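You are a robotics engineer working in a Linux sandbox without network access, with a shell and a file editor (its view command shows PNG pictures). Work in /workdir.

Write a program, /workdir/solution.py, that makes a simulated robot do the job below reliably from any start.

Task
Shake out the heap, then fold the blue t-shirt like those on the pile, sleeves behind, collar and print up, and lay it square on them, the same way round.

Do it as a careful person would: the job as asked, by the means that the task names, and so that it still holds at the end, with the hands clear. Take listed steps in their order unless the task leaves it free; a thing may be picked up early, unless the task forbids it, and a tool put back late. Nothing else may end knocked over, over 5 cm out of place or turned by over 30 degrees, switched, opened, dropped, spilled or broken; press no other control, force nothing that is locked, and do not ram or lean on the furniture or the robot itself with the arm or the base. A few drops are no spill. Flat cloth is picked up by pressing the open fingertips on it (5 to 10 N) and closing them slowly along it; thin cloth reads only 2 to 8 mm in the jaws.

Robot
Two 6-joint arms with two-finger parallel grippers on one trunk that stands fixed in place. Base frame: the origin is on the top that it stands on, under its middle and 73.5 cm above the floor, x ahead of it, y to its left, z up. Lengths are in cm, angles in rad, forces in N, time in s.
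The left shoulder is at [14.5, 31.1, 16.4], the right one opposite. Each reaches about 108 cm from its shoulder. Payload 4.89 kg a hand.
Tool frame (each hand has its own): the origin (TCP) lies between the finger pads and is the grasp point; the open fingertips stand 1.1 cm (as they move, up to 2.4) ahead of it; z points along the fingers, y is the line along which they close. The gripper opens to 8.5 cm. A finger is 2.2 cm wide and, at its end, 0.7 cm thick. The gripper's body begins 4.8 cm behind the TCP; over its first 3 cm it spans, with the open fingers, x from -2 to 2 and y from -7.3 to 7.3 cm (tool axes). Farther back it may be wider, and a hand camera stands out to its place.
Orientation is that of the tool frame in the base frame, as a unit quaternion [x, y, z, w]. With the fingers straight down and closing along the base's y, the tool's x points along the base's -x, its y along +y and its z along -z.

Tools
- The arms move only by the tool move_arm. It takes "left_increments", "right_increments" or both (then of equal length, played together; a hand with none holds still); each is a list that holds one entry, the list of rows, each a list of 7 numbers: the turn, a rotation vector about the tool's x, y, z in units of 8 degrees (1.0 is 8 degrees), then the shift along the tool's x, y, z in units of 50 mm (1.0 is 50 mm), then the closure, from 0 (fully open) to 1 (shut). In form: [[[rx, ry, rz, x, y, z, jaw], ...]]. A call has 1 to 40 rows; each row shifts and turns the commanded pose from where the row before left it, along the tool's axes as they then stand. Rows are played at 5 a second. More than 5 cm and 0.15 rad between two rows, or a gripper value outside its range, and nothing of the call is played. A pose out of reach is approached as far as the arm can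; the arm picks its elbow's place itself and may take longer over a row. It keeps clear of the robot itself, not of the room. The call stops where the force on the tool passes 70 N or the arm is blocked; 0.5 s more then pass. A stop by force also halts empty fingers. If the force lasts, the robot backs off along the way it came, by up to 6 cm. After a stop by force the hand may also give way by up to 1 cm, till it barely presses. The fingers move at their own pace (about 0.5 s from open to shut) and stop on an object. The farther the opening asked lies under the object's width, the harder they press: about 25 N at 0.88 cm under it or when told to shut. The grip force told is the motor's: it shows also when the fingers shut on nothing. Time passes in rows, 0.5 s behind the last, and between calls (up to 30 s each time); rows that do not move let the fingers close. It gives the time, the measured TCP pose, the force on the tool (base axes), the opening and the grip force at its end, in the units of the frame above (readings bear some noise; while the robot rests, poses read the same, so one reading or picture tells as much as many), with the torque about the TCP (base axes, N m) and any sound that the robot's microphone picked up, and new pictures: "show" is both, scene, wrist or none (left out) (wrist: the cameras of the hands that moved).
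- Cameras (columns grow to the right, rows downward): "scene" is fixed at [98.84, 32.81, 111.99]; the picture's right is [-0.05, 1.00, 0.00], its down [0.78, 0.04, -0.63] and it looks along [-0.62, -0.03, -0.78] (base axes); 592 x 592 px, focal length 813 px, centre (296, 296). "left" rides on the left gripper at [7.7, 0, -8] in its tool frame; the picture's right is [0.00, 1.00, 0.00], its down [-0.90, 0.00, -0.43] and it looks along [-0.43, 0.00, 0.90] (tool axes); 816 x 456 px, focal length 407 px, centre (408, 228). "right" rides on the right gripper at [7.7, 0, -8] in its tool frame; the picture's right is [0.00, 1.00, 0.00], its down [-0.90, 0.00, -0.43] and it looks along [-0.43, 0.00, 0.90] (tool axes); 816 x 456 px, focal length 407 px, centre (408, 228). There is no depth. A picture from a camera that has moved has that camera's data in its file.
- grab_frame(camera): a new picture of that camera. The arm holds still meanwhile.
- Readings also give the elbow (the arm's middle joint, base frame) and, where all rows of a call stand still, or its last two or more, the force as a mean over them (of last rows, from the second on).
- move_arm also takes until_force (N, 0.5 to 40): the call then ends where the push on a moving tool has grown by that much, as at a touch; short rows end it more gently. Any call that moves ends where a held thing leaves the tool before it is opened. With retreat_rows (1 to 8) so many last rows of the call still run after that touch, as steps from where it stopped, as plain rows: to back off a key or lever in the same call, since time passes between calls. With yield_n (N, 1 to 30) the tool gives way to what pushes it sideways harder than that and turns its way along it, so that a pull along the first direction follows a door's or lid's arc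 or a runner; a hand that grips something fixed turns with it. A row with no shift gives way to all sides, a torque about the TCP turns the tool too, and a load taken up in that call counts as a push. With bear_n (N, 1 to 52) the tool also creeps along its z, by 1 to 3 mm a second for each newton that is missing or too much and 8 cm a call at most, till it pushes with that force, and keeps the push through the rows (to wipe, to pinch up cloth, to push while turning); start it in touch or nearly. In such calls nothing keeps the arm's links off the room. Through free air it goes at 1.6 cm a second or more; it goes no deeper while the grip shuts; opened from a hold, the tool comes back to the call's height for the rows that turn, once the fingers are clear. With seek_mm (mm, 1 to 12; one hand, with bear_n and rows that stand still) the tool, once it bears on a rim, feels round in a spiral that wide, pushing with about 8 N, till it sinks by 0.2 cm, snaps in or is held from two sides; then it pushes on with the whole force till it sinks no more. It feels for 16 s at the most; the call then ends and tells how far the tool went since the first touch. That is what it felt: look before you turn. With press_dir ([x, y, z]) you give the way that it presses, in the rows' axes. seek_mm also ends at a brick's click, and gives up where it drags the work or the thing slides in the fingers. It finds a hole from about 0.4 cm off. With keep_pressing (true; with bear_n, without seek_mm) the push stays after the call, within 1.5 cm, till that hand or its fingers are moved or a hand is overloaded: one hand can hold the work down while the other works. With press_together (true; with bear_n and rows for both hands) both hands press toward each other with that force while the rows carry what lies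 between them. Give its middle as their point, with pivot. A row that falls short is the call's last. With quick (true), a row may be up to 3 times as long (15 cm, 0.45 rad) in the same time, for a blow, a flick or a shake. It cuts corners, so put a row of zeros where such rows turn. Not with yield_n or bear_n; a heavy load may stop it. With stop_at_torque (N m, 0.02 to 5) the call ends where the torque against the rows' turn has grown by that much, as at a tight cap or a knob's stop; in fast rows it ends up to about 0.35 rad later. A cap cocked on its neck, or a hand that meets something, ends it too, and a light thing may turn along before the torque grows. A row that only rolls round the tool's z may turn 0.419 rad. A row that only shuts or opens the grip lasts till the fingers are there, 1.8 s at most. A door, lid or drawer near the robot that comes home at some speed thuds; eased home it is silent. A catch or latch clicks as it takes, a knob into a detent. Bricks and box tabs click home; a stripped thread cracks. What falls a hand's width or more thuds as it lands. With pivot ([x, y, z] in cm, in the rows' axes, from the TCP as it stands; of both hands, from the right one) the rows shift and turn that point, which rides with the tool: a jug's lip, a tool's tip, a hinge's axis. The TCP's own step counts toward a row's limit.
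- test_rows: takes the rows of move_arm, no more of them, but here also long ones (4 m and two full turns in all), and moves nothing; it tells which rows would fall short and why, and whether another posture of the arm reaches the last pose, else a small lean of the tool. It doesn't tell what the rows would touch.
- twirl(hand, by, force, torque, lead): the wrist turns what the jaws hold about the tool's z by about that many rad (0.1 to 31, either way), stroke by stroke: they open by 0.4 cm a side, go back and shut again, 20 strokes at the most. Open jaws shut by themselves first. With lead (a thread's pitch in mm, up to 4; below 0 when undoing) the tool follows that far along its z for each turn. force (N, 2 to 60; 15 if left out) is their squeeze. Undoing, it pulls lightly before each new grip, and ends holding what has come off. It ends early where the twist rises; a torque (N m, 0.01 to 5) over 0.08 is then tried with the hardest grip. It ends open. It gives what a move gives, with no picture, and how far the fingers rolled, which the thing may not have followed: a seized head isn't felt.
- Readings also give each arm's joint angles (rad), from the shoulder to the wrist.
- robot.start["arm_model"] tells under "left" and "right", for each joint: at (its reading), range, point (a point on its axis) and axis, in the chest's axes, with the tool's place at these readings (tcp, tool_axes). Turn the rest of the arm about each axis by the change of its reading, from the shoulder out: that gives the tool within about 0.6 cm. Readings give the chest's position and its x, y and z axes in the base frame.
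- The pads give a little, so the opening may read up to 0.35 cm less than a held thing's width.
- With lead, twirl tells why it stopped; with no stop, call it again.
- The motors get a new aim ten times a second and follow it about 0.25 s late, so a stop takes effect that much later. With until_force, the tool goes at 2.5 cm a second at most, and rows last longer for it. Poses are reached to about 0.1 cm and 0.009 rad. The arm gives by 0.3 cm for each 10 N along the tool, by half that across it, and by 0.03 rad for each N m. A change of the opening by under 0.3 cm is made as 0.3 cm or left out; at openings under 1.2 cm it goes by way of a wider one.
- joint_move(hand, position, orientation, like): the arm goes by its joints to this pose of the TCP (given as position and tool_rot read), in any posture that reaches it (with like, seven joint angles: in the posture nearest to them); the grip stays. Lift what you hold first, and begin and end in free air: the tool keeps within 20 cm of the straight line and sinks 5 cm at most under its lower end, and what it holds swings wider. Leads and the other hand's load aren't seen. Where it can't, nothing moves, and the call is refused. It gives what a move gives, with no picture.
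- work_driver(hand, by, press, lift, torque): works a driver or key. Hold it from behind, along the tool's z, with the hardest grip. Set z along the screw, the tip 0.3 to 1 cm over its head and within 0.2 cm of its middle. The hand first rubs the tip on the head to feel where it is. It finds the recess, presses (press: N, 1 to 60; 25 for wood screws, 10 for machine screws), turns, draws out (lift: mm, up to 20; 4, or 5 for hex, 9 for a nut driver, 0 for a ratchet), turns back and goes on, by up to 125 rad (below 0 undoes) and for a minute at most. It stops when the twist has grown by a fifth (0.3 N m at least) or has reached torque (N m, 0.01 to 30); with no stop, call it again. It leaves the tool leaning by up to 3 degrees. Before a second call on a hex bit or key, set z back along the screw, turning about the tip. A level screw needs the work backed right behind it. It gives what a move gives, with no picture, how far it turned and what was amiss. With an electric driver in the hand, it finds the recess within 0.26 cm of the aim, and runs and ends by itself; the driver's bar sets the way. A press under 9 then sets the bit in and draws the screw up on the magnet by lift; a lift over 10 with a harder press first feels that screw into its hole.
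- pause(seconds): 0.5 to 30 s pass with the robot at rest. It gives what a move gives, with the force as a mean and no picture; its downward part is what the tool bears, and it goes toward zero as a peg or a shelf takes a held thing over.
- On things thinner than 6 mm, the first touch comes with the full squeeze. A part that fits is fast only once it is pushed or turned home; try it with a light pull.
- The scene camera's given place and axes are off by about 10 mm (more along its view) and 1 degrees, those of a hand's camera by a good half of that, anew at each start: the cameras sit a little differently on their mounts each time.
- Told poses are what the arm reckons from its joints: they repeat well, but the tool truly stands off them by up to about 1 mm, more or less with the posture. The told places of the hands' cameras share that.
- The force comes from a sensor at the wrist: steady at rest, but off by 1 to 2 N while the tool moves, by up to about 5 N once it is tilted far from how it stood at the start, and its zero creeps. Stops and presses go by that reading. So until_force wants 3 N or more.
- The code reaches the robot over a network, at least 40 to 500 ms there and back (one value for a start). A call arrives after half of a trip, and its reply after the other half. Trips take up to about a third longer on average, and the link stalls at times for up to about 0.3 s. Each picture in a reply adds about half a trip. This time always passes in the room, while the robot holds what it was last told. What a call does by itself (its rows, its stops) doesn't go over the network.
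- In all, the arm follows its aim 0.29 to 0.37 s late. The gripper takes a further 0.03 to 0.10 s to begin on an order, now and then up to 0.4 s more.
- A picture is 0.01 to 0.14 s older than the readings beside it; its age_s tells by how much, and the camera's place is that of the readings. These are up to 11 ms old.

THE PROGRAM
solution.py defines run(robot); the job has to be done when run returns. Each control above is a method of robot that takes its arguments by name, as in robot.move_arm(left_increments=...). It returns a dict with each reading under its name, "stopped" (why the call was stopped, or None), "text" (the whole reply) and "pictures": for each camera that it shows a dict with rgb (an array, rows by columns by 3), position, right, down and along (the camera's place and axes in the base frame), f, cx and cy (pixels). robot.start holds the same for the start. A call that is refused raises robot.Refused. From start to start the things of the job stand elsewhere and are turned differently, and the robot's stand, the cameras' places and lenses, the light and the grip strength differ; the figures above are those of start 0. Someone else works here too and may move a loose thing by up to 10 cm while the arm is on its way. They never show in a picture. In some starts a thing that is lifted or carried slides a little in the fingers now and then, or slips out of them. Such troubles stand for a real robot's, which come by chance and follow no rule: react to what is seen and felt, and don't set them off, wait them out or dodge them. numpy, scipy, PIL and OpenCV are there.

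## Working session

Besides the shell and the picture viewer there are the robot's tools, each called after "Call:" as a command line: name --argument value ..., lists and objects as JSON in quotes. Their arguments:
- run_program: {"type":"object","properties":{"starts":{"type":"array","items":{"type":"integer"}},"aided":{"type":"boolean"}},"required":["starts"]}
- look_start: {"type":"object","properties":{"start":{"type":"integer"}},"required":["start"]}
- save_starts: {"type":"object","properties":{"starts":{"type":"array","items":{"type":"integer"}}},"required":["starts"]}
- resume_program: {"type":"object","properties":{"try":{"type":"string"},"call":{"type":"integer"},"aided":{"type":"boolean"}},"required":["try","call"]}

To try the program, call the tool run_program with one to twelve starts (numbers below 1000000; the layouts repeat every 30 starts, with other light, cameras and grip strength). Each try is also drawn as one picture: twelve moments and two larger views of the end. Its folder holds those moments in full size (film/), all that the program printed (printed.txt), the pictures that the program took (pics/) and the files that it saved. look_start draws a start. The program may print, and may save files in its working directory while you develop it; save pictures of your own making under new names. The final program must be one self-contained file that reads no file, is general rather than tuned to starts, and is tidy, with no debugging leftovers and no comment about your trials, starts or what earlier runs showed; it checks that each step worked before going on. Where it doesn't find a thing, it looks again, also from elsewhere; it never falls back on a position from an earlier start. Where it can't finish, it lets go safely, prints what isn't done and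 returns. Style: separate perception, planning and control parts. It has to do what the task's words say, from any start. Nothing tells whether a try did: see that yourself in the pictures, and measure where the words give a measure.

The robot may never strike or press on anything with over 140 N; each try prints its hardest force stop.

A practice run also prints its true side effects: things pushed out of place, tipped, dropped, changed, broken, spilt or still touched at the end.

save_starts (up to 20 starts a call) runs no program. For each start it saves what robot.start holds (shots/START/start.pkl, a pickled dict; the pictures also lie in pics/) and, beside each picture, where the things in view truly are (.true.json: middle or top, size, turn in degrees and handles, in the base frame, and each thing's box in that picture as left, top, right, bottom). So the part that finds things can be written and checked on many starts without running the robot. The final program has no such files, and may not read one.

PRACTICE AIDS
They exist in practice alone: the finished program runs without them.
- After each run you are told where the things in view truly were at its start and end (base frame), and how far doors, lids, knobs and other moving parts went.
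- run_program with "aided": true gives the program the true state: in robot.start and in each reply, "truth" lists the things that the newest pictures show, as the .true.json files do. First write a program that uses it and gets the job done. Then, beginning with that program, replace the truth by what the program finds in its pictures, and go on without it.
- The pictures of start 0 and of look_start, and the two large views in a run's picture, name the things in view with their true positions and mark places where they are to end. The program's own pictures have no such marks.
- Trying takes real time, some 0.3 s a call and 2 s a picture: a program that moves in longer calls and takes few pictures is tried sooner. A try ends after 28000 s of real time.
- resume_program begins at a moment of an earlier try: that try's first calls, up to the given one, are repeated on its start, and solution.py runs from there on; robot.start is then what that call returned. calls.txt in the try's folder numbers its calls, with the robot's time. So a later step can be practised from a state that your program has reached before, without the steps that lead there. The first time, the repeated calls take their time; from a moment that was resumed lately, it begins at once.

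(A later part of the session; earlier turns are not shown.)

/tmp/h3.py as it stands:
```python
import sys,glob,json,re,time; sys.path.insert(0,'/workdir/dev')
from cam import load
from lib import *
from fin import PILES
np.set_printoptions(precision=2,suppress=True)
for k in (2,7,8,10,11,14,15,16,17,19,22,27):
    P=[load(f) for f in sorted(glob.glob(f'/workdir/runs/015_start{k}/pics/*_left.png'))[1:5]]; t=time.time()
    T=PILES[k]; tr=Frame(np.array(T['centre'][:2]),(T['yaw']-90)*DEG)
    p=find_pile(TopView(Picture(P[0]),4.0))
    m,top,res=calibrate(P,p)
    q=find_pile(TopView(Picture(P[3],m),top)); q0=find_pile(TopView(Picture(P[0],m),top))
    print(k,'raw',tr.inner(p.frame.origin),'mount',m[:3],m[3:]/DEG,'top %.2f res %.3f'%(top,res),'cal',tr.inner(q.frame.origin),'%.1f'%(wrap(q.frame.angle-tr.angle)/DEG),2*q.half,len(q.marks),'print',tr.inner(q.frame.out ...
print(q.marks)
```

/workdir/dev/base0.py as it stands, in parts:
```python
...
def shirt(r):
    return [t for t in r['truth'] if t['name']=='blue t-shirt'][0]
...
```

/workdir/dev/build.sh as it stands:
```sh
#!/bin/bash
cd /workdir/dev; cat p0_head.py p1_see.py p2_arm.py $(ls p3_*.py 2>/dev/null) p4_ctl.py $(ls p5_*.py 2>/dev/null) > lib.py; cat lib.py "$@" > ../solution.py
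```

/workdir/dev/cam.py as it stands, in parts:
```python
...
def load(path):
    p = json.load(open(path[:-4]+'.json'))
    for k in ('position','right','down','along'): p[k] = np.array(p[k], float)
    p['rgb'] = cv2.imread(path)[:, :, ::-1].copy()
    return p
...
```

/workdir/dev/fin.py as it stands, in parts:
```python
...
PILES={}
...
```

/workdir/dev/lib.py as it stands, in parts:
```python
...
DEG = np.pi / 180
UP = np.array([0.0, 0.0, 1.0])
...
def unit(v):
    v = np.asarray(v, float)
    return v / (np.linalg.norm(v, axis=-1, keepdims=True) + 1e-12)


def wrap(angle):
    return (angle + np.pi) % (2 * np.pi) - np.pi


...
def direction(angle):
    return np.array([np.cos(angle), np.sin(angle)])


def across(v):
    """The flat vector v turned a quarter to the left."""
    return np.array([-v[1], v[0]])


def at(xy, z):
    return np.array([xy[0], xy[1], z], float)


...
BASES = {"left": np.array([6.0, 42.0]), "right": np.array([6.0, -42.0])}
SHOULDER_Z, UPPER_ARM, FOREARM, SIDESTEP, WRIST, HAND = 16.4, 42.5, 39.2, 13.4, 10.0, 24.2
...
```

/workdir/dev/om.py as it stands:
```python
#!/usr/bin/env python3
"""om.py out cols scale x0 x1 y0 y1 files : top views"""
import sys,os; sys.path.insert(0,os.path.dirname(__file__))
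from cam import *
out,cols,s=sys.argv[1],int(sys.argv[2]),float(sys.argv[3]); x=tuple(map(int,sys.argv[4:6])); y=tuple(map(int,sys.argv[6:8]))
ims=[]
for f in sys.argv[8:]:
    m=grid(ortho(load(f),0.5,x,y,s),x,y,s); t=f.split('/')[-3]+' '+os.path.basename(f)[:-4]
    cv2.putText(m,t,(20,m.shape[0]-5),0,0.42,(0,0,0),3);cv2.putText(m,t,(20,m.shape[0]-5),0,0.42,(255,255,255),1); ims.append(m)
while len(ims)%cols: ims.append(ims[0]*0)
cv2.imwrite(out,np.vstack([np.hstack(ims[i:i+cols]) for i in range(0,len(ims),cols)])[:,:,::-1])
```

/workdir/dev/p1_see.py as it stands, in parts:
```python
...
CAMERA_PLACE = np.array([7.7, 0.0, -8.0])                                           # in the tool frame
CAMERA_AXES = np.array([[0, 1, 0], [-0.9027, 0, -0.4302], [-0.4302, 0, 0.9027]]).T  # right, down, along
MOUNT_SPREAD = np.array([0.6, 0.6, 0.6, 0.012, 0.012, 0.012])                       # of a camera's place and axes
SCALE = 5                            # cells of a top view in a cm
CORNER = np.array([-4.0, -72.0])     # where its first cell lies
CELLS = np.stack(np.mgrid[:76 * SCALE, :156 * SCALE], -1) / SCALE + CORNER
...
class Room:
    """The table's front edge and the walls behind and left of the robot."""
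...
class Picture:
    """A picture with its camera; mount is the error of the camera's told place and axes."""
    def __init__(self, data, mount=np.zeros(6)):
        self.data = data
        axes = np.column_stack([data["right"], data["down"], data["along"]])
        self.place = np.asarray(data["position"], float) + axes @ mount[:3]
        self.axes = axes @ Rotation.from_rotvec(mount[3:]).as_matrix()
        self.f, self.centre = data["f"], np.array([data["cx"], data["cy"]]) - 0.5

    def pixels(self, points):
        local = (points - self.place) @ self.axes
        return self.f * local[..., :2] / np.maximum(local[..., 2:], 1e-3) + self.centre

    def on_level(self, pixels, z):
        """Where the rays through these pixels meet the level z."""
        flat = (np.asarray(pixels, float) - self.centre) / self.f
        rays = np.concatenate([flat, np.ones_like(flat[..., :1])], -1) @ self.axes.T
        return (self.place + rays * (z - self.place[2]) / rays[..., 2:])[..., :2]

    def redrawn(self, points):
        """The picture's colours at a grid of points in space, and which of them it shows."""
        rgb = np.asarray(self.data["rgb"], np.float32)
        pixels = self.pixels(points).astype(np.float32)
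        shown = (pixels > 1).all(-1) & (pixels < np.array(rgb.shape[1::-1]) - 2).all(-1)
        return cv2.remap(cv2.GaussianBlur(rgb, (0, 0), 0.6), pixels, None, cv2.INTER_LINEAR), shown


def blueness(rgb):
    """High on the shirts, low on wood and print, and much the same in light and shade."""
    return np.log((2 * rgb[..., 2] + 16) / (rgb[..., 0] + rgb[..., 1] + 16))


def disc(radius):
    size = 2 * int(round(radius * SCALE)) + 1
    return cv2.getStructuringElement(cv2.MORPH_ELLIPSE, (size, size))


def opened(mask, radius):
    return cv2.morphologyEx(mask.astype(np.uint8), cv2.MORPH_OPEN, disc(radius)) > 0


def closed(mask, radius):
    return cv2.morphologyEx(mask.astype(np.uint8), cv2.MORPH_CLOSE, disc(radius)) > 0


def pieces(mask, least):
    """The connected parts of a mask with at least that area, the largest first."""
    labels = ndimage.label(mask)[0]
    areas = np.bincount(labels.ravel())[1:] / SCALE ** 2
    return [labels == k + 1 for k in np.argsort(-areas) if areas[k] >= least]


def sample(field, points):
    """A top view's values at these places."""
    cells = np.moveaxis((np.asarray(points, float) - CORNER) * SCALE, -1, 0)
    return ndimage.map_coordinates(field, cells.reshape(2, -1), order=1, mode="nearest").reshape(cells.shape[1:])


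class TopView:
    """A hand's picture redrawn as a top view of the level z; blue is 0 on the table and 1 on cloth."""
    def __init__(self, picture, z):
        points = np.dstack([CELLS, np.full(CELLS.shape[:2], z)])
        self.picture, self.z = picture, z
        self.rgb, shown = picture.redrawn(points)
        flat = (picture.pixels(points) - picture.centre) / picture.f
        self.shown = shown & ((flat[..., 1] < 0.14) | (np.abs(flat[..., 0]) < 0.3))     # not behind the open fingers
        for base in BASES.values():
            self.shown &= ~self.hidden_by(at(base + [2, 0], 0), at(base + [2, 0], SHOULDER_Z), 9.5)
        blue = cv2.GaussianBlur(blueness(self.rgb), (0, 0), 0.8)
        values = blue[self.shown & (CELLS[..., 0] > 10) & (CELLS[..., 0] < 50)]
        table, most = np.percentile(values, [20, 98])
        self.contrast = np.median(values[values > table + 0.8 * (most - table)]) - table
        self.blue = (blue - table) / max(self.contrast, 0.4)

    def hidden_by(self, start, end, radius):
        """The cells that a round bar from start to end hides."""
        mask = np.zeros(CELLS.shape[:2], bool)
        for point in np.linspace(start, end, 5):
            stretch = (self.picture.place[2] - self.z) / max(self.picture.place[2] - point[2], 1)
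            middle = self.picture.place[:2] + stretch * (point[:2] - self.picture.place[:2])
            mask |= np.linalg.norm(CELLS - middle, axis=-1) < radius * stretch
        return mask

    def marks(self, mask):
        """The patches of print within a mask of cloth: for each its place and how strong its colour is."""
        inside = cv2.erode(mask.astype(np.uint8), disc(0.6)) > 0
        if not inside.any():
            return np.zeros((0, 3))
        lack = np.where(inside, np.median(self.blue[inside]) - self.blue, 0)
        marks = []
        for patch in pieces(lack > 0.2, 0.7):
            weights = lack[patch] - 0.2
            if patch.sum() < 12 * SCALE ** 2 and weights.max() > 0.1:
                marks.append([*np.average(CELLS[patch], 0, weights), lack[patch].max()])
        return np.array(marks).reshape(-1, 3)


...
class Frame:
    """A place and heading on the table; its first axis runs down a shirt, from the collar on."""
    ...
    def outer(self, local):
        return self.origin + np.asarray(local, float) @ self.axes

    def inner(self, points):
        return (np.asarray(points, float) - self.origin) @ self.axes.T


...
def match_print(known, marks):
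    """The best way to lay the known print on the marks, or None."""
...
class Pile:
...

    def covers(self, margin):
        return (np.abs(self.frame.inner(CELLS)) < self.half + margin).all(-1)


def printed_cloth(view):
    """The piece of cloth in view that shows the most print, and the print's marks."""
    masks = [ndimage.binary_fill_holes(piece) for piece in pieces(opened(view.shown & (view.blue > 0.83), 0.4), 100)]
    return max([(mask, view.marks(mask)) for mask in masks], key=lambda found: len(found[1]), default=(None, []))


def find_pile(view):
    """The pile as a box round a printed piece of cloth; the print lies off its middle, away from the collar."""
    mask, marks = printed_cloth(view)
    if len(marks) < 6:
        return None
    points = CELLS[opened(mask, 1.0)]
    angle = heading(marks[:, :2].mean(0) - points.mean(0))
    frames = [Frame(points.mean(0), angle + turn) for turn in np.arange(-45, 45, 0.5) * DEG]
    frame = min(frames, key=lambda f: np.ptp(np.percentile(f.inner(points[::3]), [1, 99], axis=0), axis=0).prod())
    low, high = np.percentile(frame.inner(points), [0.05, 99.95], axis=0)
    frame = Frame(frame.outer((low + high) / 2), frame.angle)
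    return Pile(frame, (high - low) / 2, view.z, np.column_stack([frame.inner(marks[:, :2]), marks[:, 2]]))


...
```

View /tmp/a.png

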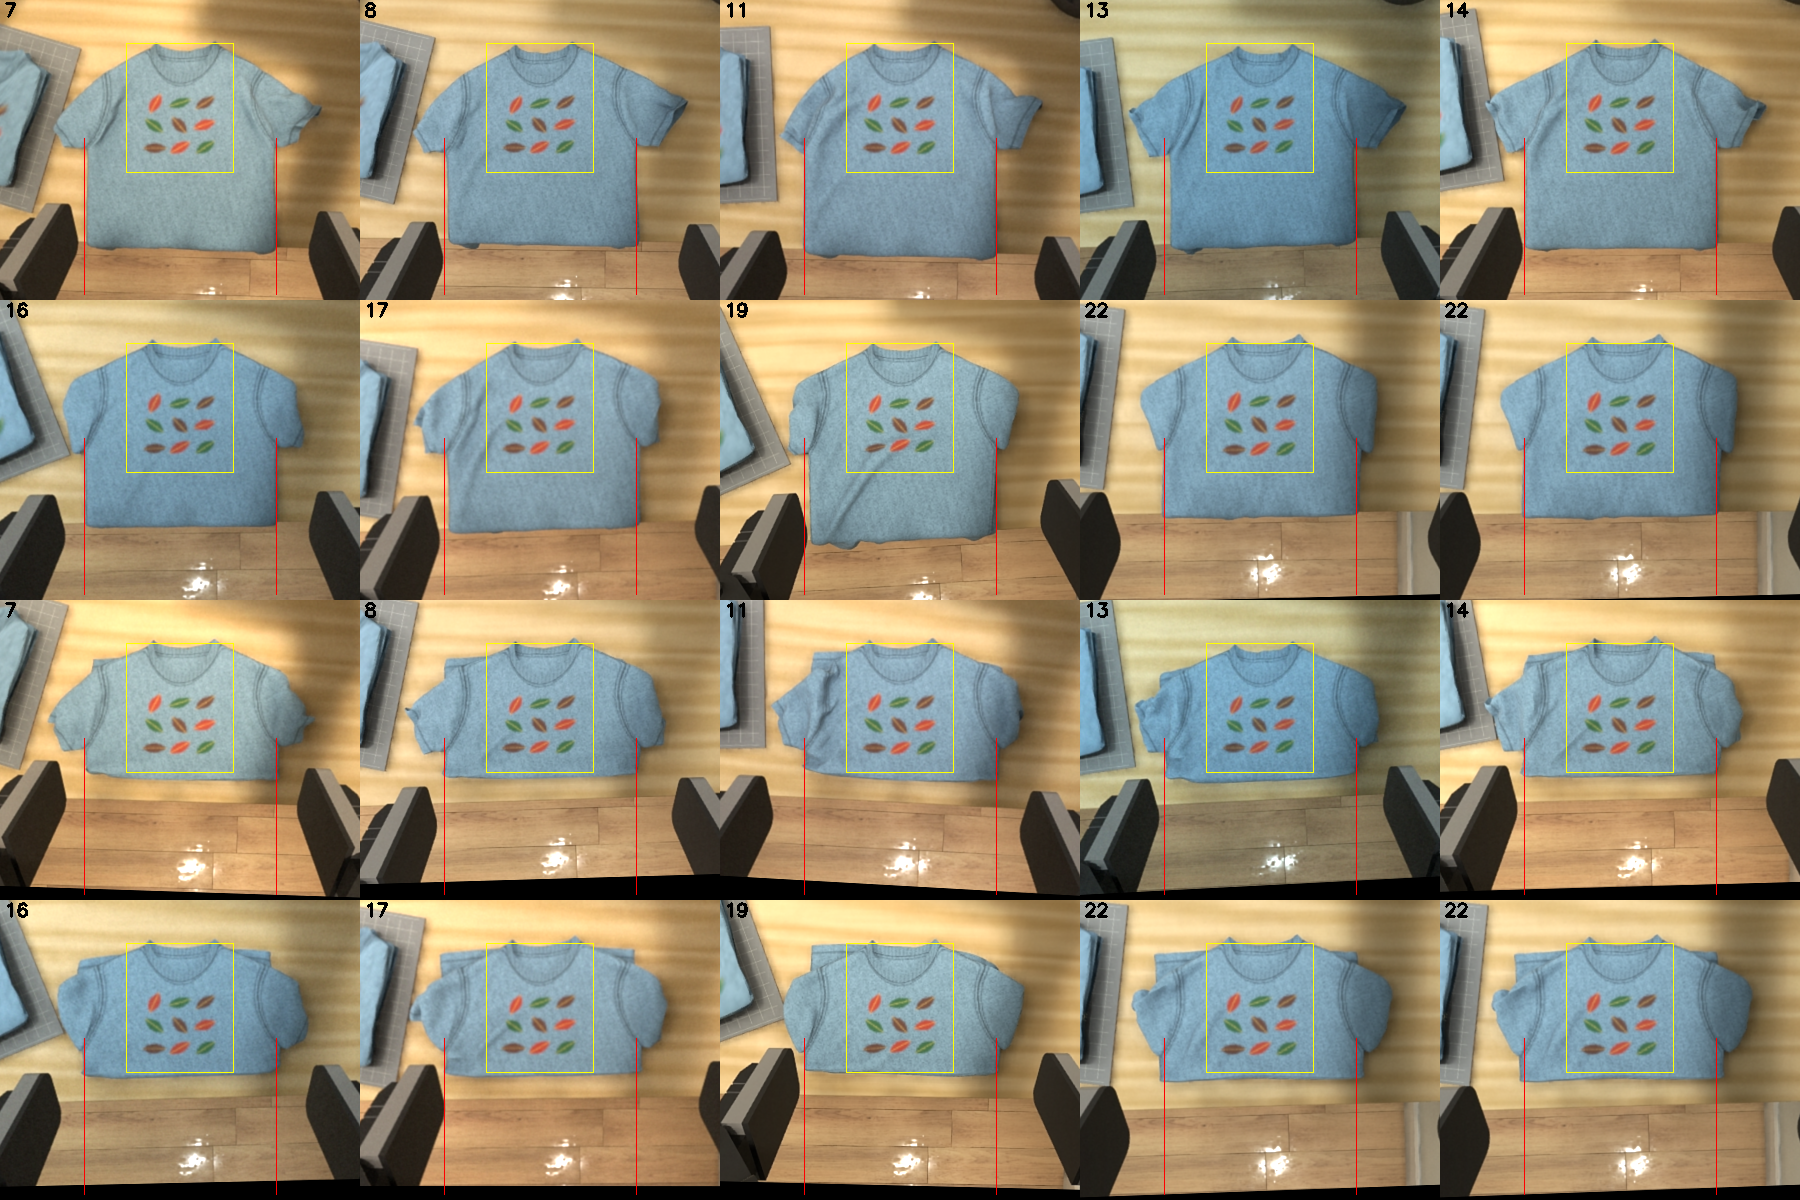

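```bash
cd /workdir/dev; python3 - <<'E'
s=open('p1_see.py').read()
# fingers from the calibrated mount
s=s.replace('''        self.f, self.centre = data["f"], np.array([data["cx"], data["cy"]]) - 0.5

    def pixels''','''        self.f, self.centre = data["f"], np.array([data["cx"], data["cy"]]) - 0.5
        fingertips = (OPEN_FINGERTIPS - CAMERA_PLACE) @ CAMERA_AXES - mount[:3]
        self.fingertips = self.f * fingertips[:, :2] / fingertips[:, 2:] + self.centre

    def pixels''')
s=s.replace('''MOUNT_SPREAD =''','''OPEN_FINGERTIPS = np.array([[1.4, -3.8, 1.1], [1.4, 3.8, 1.1]])                     # their corners, with a margin
MOUNT_SPREAD =''')
s=s.replace('''        flat = (picture.pixels(points) - picture.centre) / picture.f
        self.shown = shown & ((flat[..., 1] < 0.14) | (np.abs(flat[..., 0]) < 0.3))     # not behind the open fingers
''','''        columns, rows = np.moveaxis(picture.pixels(points), -1, 0)
        (left, tips), (right, _) = picture.fingertips
        self.shown = shown & ((rows < tips) | ((columns > left) & (columns < right)))
''')
a=s.index('    def hidden_by(self'); b=s.index('    def marks(self')
s=s[:a]+'''    def on_level(self, z):
        """Where the ray to each cell passes the level z."""
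        eye = self.picture.place
        return eye[:2] + (CELLS - eye[:2]) * (eye[2] - z) / (eye[2] - self.z)

    def cloth(self):
        """The cells that show cloth, with the print filled in."""
        sure = opened(self.shown & (self.blue > 0.8), 0.4)
        return ndimage.binary_fill_holes(sure | (grown(sure, 0.2) & (self.blue > 0.5)))

'''+s[b:]
s=s.replace('''        for base in BASES.values():
            self.shown &= ~self.hidden_by(at(base + [2, 0], 0), at(base + [2, 0], SHOULDER_Z), 9.5)
''','''        for base, height in product(BASES.values(), np.linspace(0, SHOULDER_Z + 6, 4)):
            reach = 7.5 if height < SHOULDER_Z / 2 else 9 + SIDESTEP
            around = self.on_level(height) - base
            self.shown &= (np.linalg.norm(around, axis=-1) > reach) | (around[..., 0] > 9)
''')
s=s.replace('''def pieces(mask''','''def grown(mask, radius):
    return cv2.dilate(mask.astype(np.uint8), disc(radius)) > 0


def pieces(mask''')
s=s.replace('''def closed(mask, radius):
    return cv2.morphologyEx(mask.astype(np.uint8), cv2.MORPH_CLOSE, disc(radius)) > 0


''','')
s=s.replace('''    masks = [ndimage.binary_fill_holes(piece) for piece in pieces(opened(view.shown & (view.blue > 0.83), 0.4), 100)]
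    return max([(mask, view.marks(mask)) for mask in masks], key=lambda found: len(found[1]), default=(None, []))
''','''    found = [(mask, view.marks(mask)) for mask in pieces(view.cloth(), 100)]
    return max(found, key=lambda piece: len(piece[1]), default=(None, []))
''')
s=s.replace('''    low, high = np.percentile(frame.inner(points), [0.05, 99.95], axis=0)
''','''    places = marks[:, 0] + 1j * marks[:, 1]
    steps = (places[:, None] - places)[np.triu_indices(len(places), 1)]
    steps = steps[np.abs(steps) < 1.3 * np.abs(steps).min()]
    askew = wrap(np.angle((steps ** 4).sum()) - 4 * frame.angle) / 4          # the print's rows run square to the shirt
    frame = Frame(frame.origin, frame.angle + (askew if abs(askew) < 5 * DEG else 0))
    low, high = np.percentile(frame.inner(points), [0.05, 99.95], axis=0)
''')
s=s.replace('''    def covers(self, margin):
        return (np.abs(self.frame.inner(CELLS)) < self.half + margin).all(-1)
''','''    def covers(self, points, margin):
        return (np.abs(self.frame.inner(points)) < self.half + margin).all(-1)
''')
s+='''

def find_room(view):
    """The table's wood gives way to the floor's redder wood in front, and to the pale wall on the left."""
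    xs, ys, band = CELLS[:, 0, 0], CELLS[0, :, 1], 2 * SCALE
    redness = np.log((view.rgb[..., 0] + 8) / (view.rgb[..., 1] + 8))
    wood = view.shown & (view.blue < 0.25)
    steps = np.zeros(len(xs))
    for row in np.flatnonzero((xs > 40) & (xs < xs[-band - 1])):
        columns = wood[row - band:row + band].all(0)
        if columns.sum() > 10 * SCALE:
            steps[row] = np.median(redness[row:row + band, columns].mean(0) - redness[row - band:row, columns].mean(0))
    strip = (xs > 20) & (xs < 40)
    table = wood[strip].mean(0) > 0.3
    if np.abs(steps).max() < 0.03 or not table.any():
        return None
    return Room(float(xs[np.argmax(np.abs(steps))]), float(ys[table].max()), BACK_LIMIT)


class Shirt(Blob):
    """The shirt as it lies on the table; frame is where its print puts the pile's outline, if it shows in full."""

    def __init__(self, view, mask, pile, room):
        super().__init__(mask)
        self.view, self.marks = view, view.marks(mask)
        match = match_print(pile.marks, self.marks)
        whole = match is not None and len(match.pairs) >= len(pile.marks) - 1 and match.misfit < 0.45
        self.frame = match.frame if whole else None
        overhang = grown(mask & (CELLS[..., 0] > room.front - 0.4), 3.5)
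        self.cut = grown(mask, 0.6) & ~view.shown & (CELLS[..., 0] < room.front)
        self.grippable = (self.depth >= 1.0) & (CELLS[..., 0] < room.front - 1.5) & ~overhang

    def tips(self):
        """The places for a pinch that stand out farthest, all the way round."""
        points = CELLS[self.grippable]
        if not len(points):
            return points
        return points[np.unique(np.argmax(points @ direction(np.arange(0, 360, 10) * DEG), axis=0))]

    def reach(self, down, side, way):
        """How far the cloth goes in the print's frame, along one of its axes from the given place."""
        return float(self.frame.inner(self.edge(self.frame.outer([down, side]), way @ self.frame.axes)) @ np.abs(way))


def find_shirt(view, pile, room):
    """The largest piece of cloth beside the pile, or None."""
    mask = view.cloth() & (CELLS[..., 0] > 6) & (CELLS[..., 0] < room.front + 6) & (CELLS[..., 1] < room.left)
    for height in (0, pile.top / 2, pile.top):
        mask &= ~pile.covers(view.on_level(height), 1.2)
    found = pieces(opened(mask, 0.4), 60)
    return Shirt(view, found[0], pile, room) if found else None


def find_hem(shirt):
    """The ends of a straight edge as long as the hem with a line of stitches along it, or None."""
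    inside = (shirt.depth > 0.3).astype(np.float32)
    light = np.log(shirt.view.rgb[..., 2] + 8) * inside
    wide, fine = (cv2.GaussianBlur(light, (0, 0), s) / (cv2.GaussianBlur(inside, (0, 0), s) + 1e-4) for s in (2.5, 0.7))
    lines = (wide - fine) * inside
    grain = 1.5 * np.median(np.abs(lines[shirt.depth > 1]))
    contour = max(cv2.findContours(shirt.mask.astype(np.uint8), cv2.RETR_EXTERNAL, cv2.CHAIN_APPROX_NONE)[0], key=len)
    corners = cv2.approxPolyDP(contour, 0.7 * SCALE, True)[:, 0, ::-1] / SCALE + CORNER
    best, best_score = None, 0.0
    for a, b in permutations(corners, 2):
        length, along = np.linalg.norm(b - a), unit(b - a)
        if not 0.82 * HEM < length < 1.1 * HEM:
            continue
        inward = across(along)
        grid = (a + np.arange(1.5, length - 1.5, 0.2)[:, None, None] * along
                + np.arange(-3.5, 3.5, 0.1)[:, None] * inward)
        covered = sample(shirt.depth, grid) > 0
        if covered[:, 0].any() or not covered[:, -1].all():
            continue
        edge = ndimage.gaussian_filter1d(grid[np.arange(len(grid)), covered.argmax(1)], 5, axis=0, mode="nearest")
        band = ndimage.uniform_filter1d(sample(lines, edge[:, None] + np.arange(0.8, 2.8, 0.1)[:, None] * inward), 10, 0)
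        stitched = np.mean(band.max(1) > 2.5 * grain)
        square = np.mean([sample(shirt.depth, p + 4 * inward + 1.5 * sign * along) > 0 for p, sign in ((a, 1), (b, -1))])
        score = stitched * length * (0.8 + 0.2 * square)
        if stitched > 0.7 and score > best_score:
            best, best_score = (a, b), score
    return best


DOWN, SIDEWAYS = np.array([1.0, 0.0]), np.array([0.0, 1.0])       # in a shirt's frame


def chest_is_smooth(shirt, pile):
    """Whether the print and the collar show, and neither sleeve has fallen across the chest."""
    if shirt.frame is None:
        return False
    tops = np.array([shirt.reach(0, share * pile.half[1], -DOWN) for share in (-1, -0.5, 0, 0.5, 1)]) + pile.half[0]
    arms = [sign * shirt.reach(0, 0, sign * SIDEWAYS) for sign in (1, -1)]
    return bool(tops.min() > -2.0 and tops.max() < 2.8 and min(arms) > HEM / 2 + 0.8)


def lies_flat(shirt, pile):
    """Whether the shirt lies open and face up, with its sides where they belong."""
    if not chest_is_smooth(shirt, pile):
        return False
    sides = np.array([[sign * shirt.reach(pile.half[0] + down, 0, sign * SIDEWAYS) for sign in (1, -1)]
                      for down in (0.5, 3, 5.5)])
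    return bool(np.abs(sides - HEM / 2).max() < 1.8)


def lies_halved(shirt, pile):
    """Whether the shirt lies face up with a straight fold where the pile's shirts have theirs."""
    if not chest_is_smooth(shirt, pile):
        return False
    fold = np.array([shirt.reach(0, share * pile.half[1], DOWN) for share in (-1.4, -1, 0, 1, 1.4)]) - pile.half[0]
    under = min(shirt.reach(0, sign * 1.6 * pile.half[1], -DOWN) for sign in (1, -1)) + pile.half[0]
    return bool(fold.min() > -1.2 and fold.max() < 2.6 and np.ptp(fold) < 2.2 and under > -1.5)


def shows_print(picture, left, right):
    """Whether the print of a shirt that hangs by its hem from these two points faces this camera."""
    sideways, down = np.meshgrid(np.arange(-11, 11, 0.25), np.arange(16, 41, 0.25))
    rgb, shown = picture.redrawn((left + right) / 2 + sideways[..., None] * unit(left - right) - down[..., None] * UP)
    blue = cv2.GaussianBlur(blueness(rgb), (0, 0), 1)
    plain = shown & (blue > np.percentile(blue[shown], 75) - 0.15)
    spots = ndimage.binary_fill_holes(plain) & ~plain
    return len(pieces(spots & (blue < np.percentile(blue[shown], 75) - 0.25), 0.2)) >= 3
'''
s=s.replace('''SCALE = 5   ''','''HEM, SHIRT_LENGTH = 32.0, 45.0       # of the shirt when it lies flat
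BACK_LIMIT = -24.0                   # the arms stay in front of this
SCALE = 5   ''')
open('p1_see.py','w').write(s)
E
bash build.sh; python3 /tmp/h3.py | cut -c1-200 | head -12
cat > /tmp/h7.py <<'E'
import sys,glob,json,re,time,pickle; sys.path.insert(0,'/workdir/dev')
from cam import load
from lib import *
from fin import PILES
pile0=pickle.load(open('/tmp/pile.pkl','rb'))
for run in ('010','015','016'):
  for d in sorted(glob.glob(f'/workdir/runs/{run}_start*')):
    k=int(d.split('start')[1]); T=PILES.get(k); 
    if T is None: continue
    pile=replace(pile0,frame=Frame(np.array(T['centre'][:2]),(T['yaw']-90)*DEG)); out=[]
    for f in sorted(glob.glob(d+'/pics/*_left.png'))[1:]:
        p=load(f)
        if p['position'][2]<52 or abs(p['along'][1])>0.1: continue
        v=TopView(Picture(p),0.5); r=find_room(v); room=Room(57.5 if k in(20,27) else 52.5,73,-24)
        s=find_shirt(v,pile,room)
        if s is None: out.append('none'); continue
        h=find_hem(s)
        out.append(f[-12:-9]+(':%.1f,%.0f'%(r.front,r.left) if r else ':noroom')+(' FLAT' if lies_flat(s,pile) else '')+(' HALF' if lies_halved(s,pile) else '')+(' HEM%.1f'%np.linalg.norm(h[0]-h[1]) if h else '')+(' fr' if s.frame else ''))
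    print(run,k,' | '.join(out))
E
python3 /tmp/h7.py
```

```text
2 raw [-0.24 -0.72] mount [0.37 0.23 0.98] [-0.19  0.12 -0.24] top 4.56 res 0.019 cal [ 0.41 -0.05] 0.3 [22.04 18.43] 9 print [ 3.25 -0.25] [ 3.24 -0.24] 1.9
7 raw [-0.34  0.07] mount [ 0.12  0.41 -0.66] [-0.12  0.04  0.1 ] top 4.26 res 0.023 cal [ 0.21 -0.29] 0.5 [22.03 18.44] 9 print [ 3.08 -0.44] [ 3.1  -0.45] 1.9
8 raw [1.22 1.12] mount [-0.29 -0.42 -0.13] [ 0.62 -0.09  0.16] top 4.08 res 0.022 cal [ 0.23 -0.15] 0.7 [22.09 18.4 ] 9 print [ 3.15 -0.31] [ 3.16 -0.3 ] 1.5
10 raw [ 0.63 -1.3 ] mount [ 0.31 -0.66  0.11] [-0.22  0.72 -0.22] top 4.49 res 0.022 cal [ 0.33 -0.21] -0.3 [21.89 18.32] 9 print [ 3.14 -0.42] [ 3.17 -0.42] 1.4
11 raw [ 0.42 -0.55] mount [ 0.03 -0.16  0.29] [ 0.1   0.49 -0.28] top 4.25 res 0.021 cal [ 0.35 -0.13] 0.7 [22.   18.39] 9 print [ 3.23 -0.27] [ 3.23 -0.27] 2.0
14 raw [0.07 0.84] mount [-0.37  0.33  0.  ] [-0.2  -0.18 -0.3 ] top 4.54 res 0.027 cal [ 0.58 -0.05] 1.0 [22.   18.44] 9 print [ 3.42 -0.17] [ 3.45 -0.17] 1.8
15 raw [0.64 0.35] mount [-0.54  0.25 -0.18] [0.15 0.08 0.26] top 4.29 res 0.020 cal [ 0.43 -0.15] 1.0 [21.75 18.27] 9 print [ 3.28 -0.22] [ 3.3  -0.23] 1.7
16 raw [ 0.24 -0.68] mount [ 0.24  0.1  -0.29] [0.27 0.46 0.02] top 4.74 res 0.025 cal [0.38 0.11] 0.7 [21.93 18.29] 9 print [ 3.26 -0.05] [ 3.29 -0.06] 1.6
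17 raw [-0.1   1.29] mount [-0.6   0.53  0.03] [ 0.17 -0.45  0.48] top 4.60 res 0.020 cal [0.44 0.06] 0.9 [22.01 18.46] 9 print [ 3.32 -0.1 ] [ 3.32 -0.11] 1.6
19 raw [0.1  0.02] mount [-0.41  0.74 -0.56] [0.32 0.53 0.22] top 4.46 res 0.024 cal [ 0.43 -0.11] 0.6 [21.79 18.23] 9 print [ 3.27 -0.26] [ 3.27 -0.26] 1.5
22 raw [-0.53  0.46] mount [-0.41  0.13  2.05] [-0.58 -0.2  -0.42] top 4.28 res 0.023 cal [0.56 0.09] 0.0 [22.21 18.55] 9 print [ 3.43 -0.13] [ 3.42 -0.11] 1.7
27 raw [1.53 0.26] mount [-0.26 -0.32  0.87] [ 0.51 -0.28 -0.07] top 4.24 res 0.027 cal [0.59 0.04] 0.6 [21.96 18.57] 9 print [ 3.37 -0.21] [ 3.37 -0.21] 1.3
010 1 002:51.8,71 | 017:noroom | 032:52.6,71
010 10 002:53.0,71 | 018:noroom HEM30.6 | 032:noroom
010 11 002:52.4,72 | 017:noroom HEM31.6 | 033:52.6,72 | 048:53.8,72 fr | 061:53.2,72 fr
010 13 004:52.8,72 | 018:noroom HEM30.4 | 033:noroom HEM27.5 | 049:52.8,72 | 063:52.8,72
010 15 002:52.6,73 | 017:noroom HEM30.2 | 032:noroom | 047:53.2,73 fr | 060:52.6,73 fr
010 16 002:52.8,72 | 017:noroom HEM30.4 | 033:noroom HEM26.8 fr
010 2 002:52.8,73 | 017:noroom HEM31.2 | 032:noroom fr | 047:53.8,73 fr | 060:52.8,73 fr
010 5 002:53.4,72 | 017:noroom | 032:53.4,72
010 6 002:51.6,71 | 017:noroom | 034:noroom fr
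010 7 002:51.8,72 | 017:noroom HEM29.8 | 034:52.0,72
010 8 002:53.4,73 | 017:noroom HEM30.0 | 032:noroom HEM28.5
010 9 002:52.8,72 | 017:noroom | 032:noroom | 048:53.6,72
015 10 011:53.4,71 | 027:53.6,71 HEM31.0 | 040:noroom | 051:53.2,71 HEM31.2
015 11 012:53.0,72 | 028:53.4,72 HEM31.3 | 041:noroom | 052:53.0,72
015 14 011:52.6,74 | 027:53.2,74 HEM30.6 | 042:52.4,74 HEM29.7 fr | 053:52.6,74
015 15 011:52.6,73 | 027:52.6,73 HEM30.6 | 042:52.2,73 HEM26.3 fr | 053:52.6,73
015 16 011:53.2,72 | 027:53.0,71 HEM30.6 | 042:53.0,71 fr | 053:53.0,71 fr
015 17 011:52.8,75 | 027:52.6,75 HEM31.0 | 041:noroom | 053:52.8,75
015 19 011:52.4,71 | 027:52.8,71 HEM30.5 | 040:noroom | 054:52.4,71
015 2 012:52.8,73 | 028:53.6,73 HEM31.4 | 041:noroom | 052:53.0,73
015 22 011:53.0,76 | 027:53.6,76 HEM32.4 | 040:noroom
015 27 012:58.8,54 | 027:58.8,54
015 7 012:52.2,72 | 028:52.6,72 HEM30.0 | 042:noroom | 053:52.2,72
015 8 012:53.8,73 | 028:54.8,73 HEM30.2 | 041:noroom | 052:53.8,73
016 10 002:53.4,70 | 018:53.0,71 | 031:53.4,71 | 042:53.2,71
016 11 002:53.0,72 | 017:53.8,72 HEM30.8 | 031:noroom FLAT fr | 043:53.0,72 HALF fr
016 13 004:53.0,72 | 019:53.2,72 HEM29.8 | 032:noroom fr | 043:52.8,72 HALF fr
016 14 002:52.6,74 | 017:53.4,73 HEM30.8 | 031:noroom FLAT fr | 042:52.6,73 HALF fr
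016 15 002:52.6,73 | 018:noroom
016 16 002:53.0,72 | 017:53.2,71 HEM30.4 | 029:53.0,71 | 042:noroom FLAT fr | 053:53.0,71 HALF fr
016 17 002:52.8,75 | 018:52.8,72 HEM31.0 | 030:52.8,72 | 044:noroom FLAT fr | 055:52.8,72 HALF fr
016 19 002:52.4,71 | 018:noroom HEM30.4 | 030:52.4,70 | 044:noroom FLAT fr | 055:52.4,71 HALF fr
016 2 002:53.0,73 | 018:noroom
016 22 002:53.0,76 | 018:53.4,76 HEM32.3 | 030:53.0,76 HEM27.5 | 043:noroom FLAT fr | 054:53.0,76 HALF fr
016 7 002:52.0,72 | 018:53.2,69 HEM30.4 | 032:57.2,70 FLAT fr | 043:52.2,70 HALF fr
016 8 002:53.6,73 | 017:54.2,71 HEM30.2 | 032:58.4,71 FLAT fr | 043:53.8,71 HALF fr
```

```bash
cd /workdir; rm -f /tmp/a.png; python3 dev/om.py /tmp/a.png 4 7 8 58 -12 56 runs/016_start16/pics/029_left.png runs/016_start17/pics/030_left.png runs/016_start19/pics/030_left.png runs/016_start22/pics/030_left.png runs/010_start{1,5,6,9}/pics/002_left.png runs/010_start{1,5,6,9}/pics/017_left.png && echo ok; python3 - <<'E'
import json,glob,numpy as np
for k in range(30):
    th=[t for f in glob.glob(f'/workdir/shots/{k}/pics/*.true.json') for t in json.load(open(f))['things']]
    s=[t for t in th if t['name']=='blue t-shirt'][0]; c=np.array(s['own_corners'])[:,:2]; d=c[2]-c[3]
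    print(k,s['centre'][:2],round(np.degrees(np.arctan2(d[1],d[0]))),round(np.linalg.norm(d),1),end=' | ')
E
```

```text
ok
0 [25.3, 23.1] -152 20.1 | 1 [25.3, 23.1] -152 20.1 | 2 [22.7, 24.9] 28 20.1 | 3 [25.3, 23.1] -152 20.1 | 4 [25.3, 23.1] -152 20.1 | 5 [25.3, 23.1] -152 20.1 | 6 [25.3, 23.1] -152 20.1 | 7 [22.7, 24.9] 28 20.1 | 8 [22.7, 24.9] 28 20.1 | 9 [25.3, 23.1] -152 20.1 | 10 [22.7, 24.9] 28 20.1 | 11 [22.7, 24.9] 28 20.1 | 12 [25.3, 23.1] -152 20.1 | 13 [22.7, 24.9] 28 20.1 | 14 [22.7, 24.9] 28 20.1 | 15 [22.7, 24.9] 28 20.1 | 16 [22.7, 24.9] 28 20.1 | 17 [22.7, 24.9] 28 20.1 | 18 [25.3, 23.1] -152 20.1 | 19 [22.7, 24.9] 28 20.1 | 20 [30.3, 3.1] -152 20.1 | 21 [22.7, 24.9] 28 20.1 | 22 [22.7, 24.9] 28 20.1 | 23 [25.3, 23.1] -152 20.1 | 24 [22.7, 24.9] 28 20.1 | 25 [22.7, 24.9] 28 20.1 | 26 [25.3, 23.1] -152 20.1 | 27 [27.7, 4.9] 28 20.1 | 28 [25.3, 23.1] -152 20.1 | 29 [25.3, 23.1] -152 20.1 | 
```

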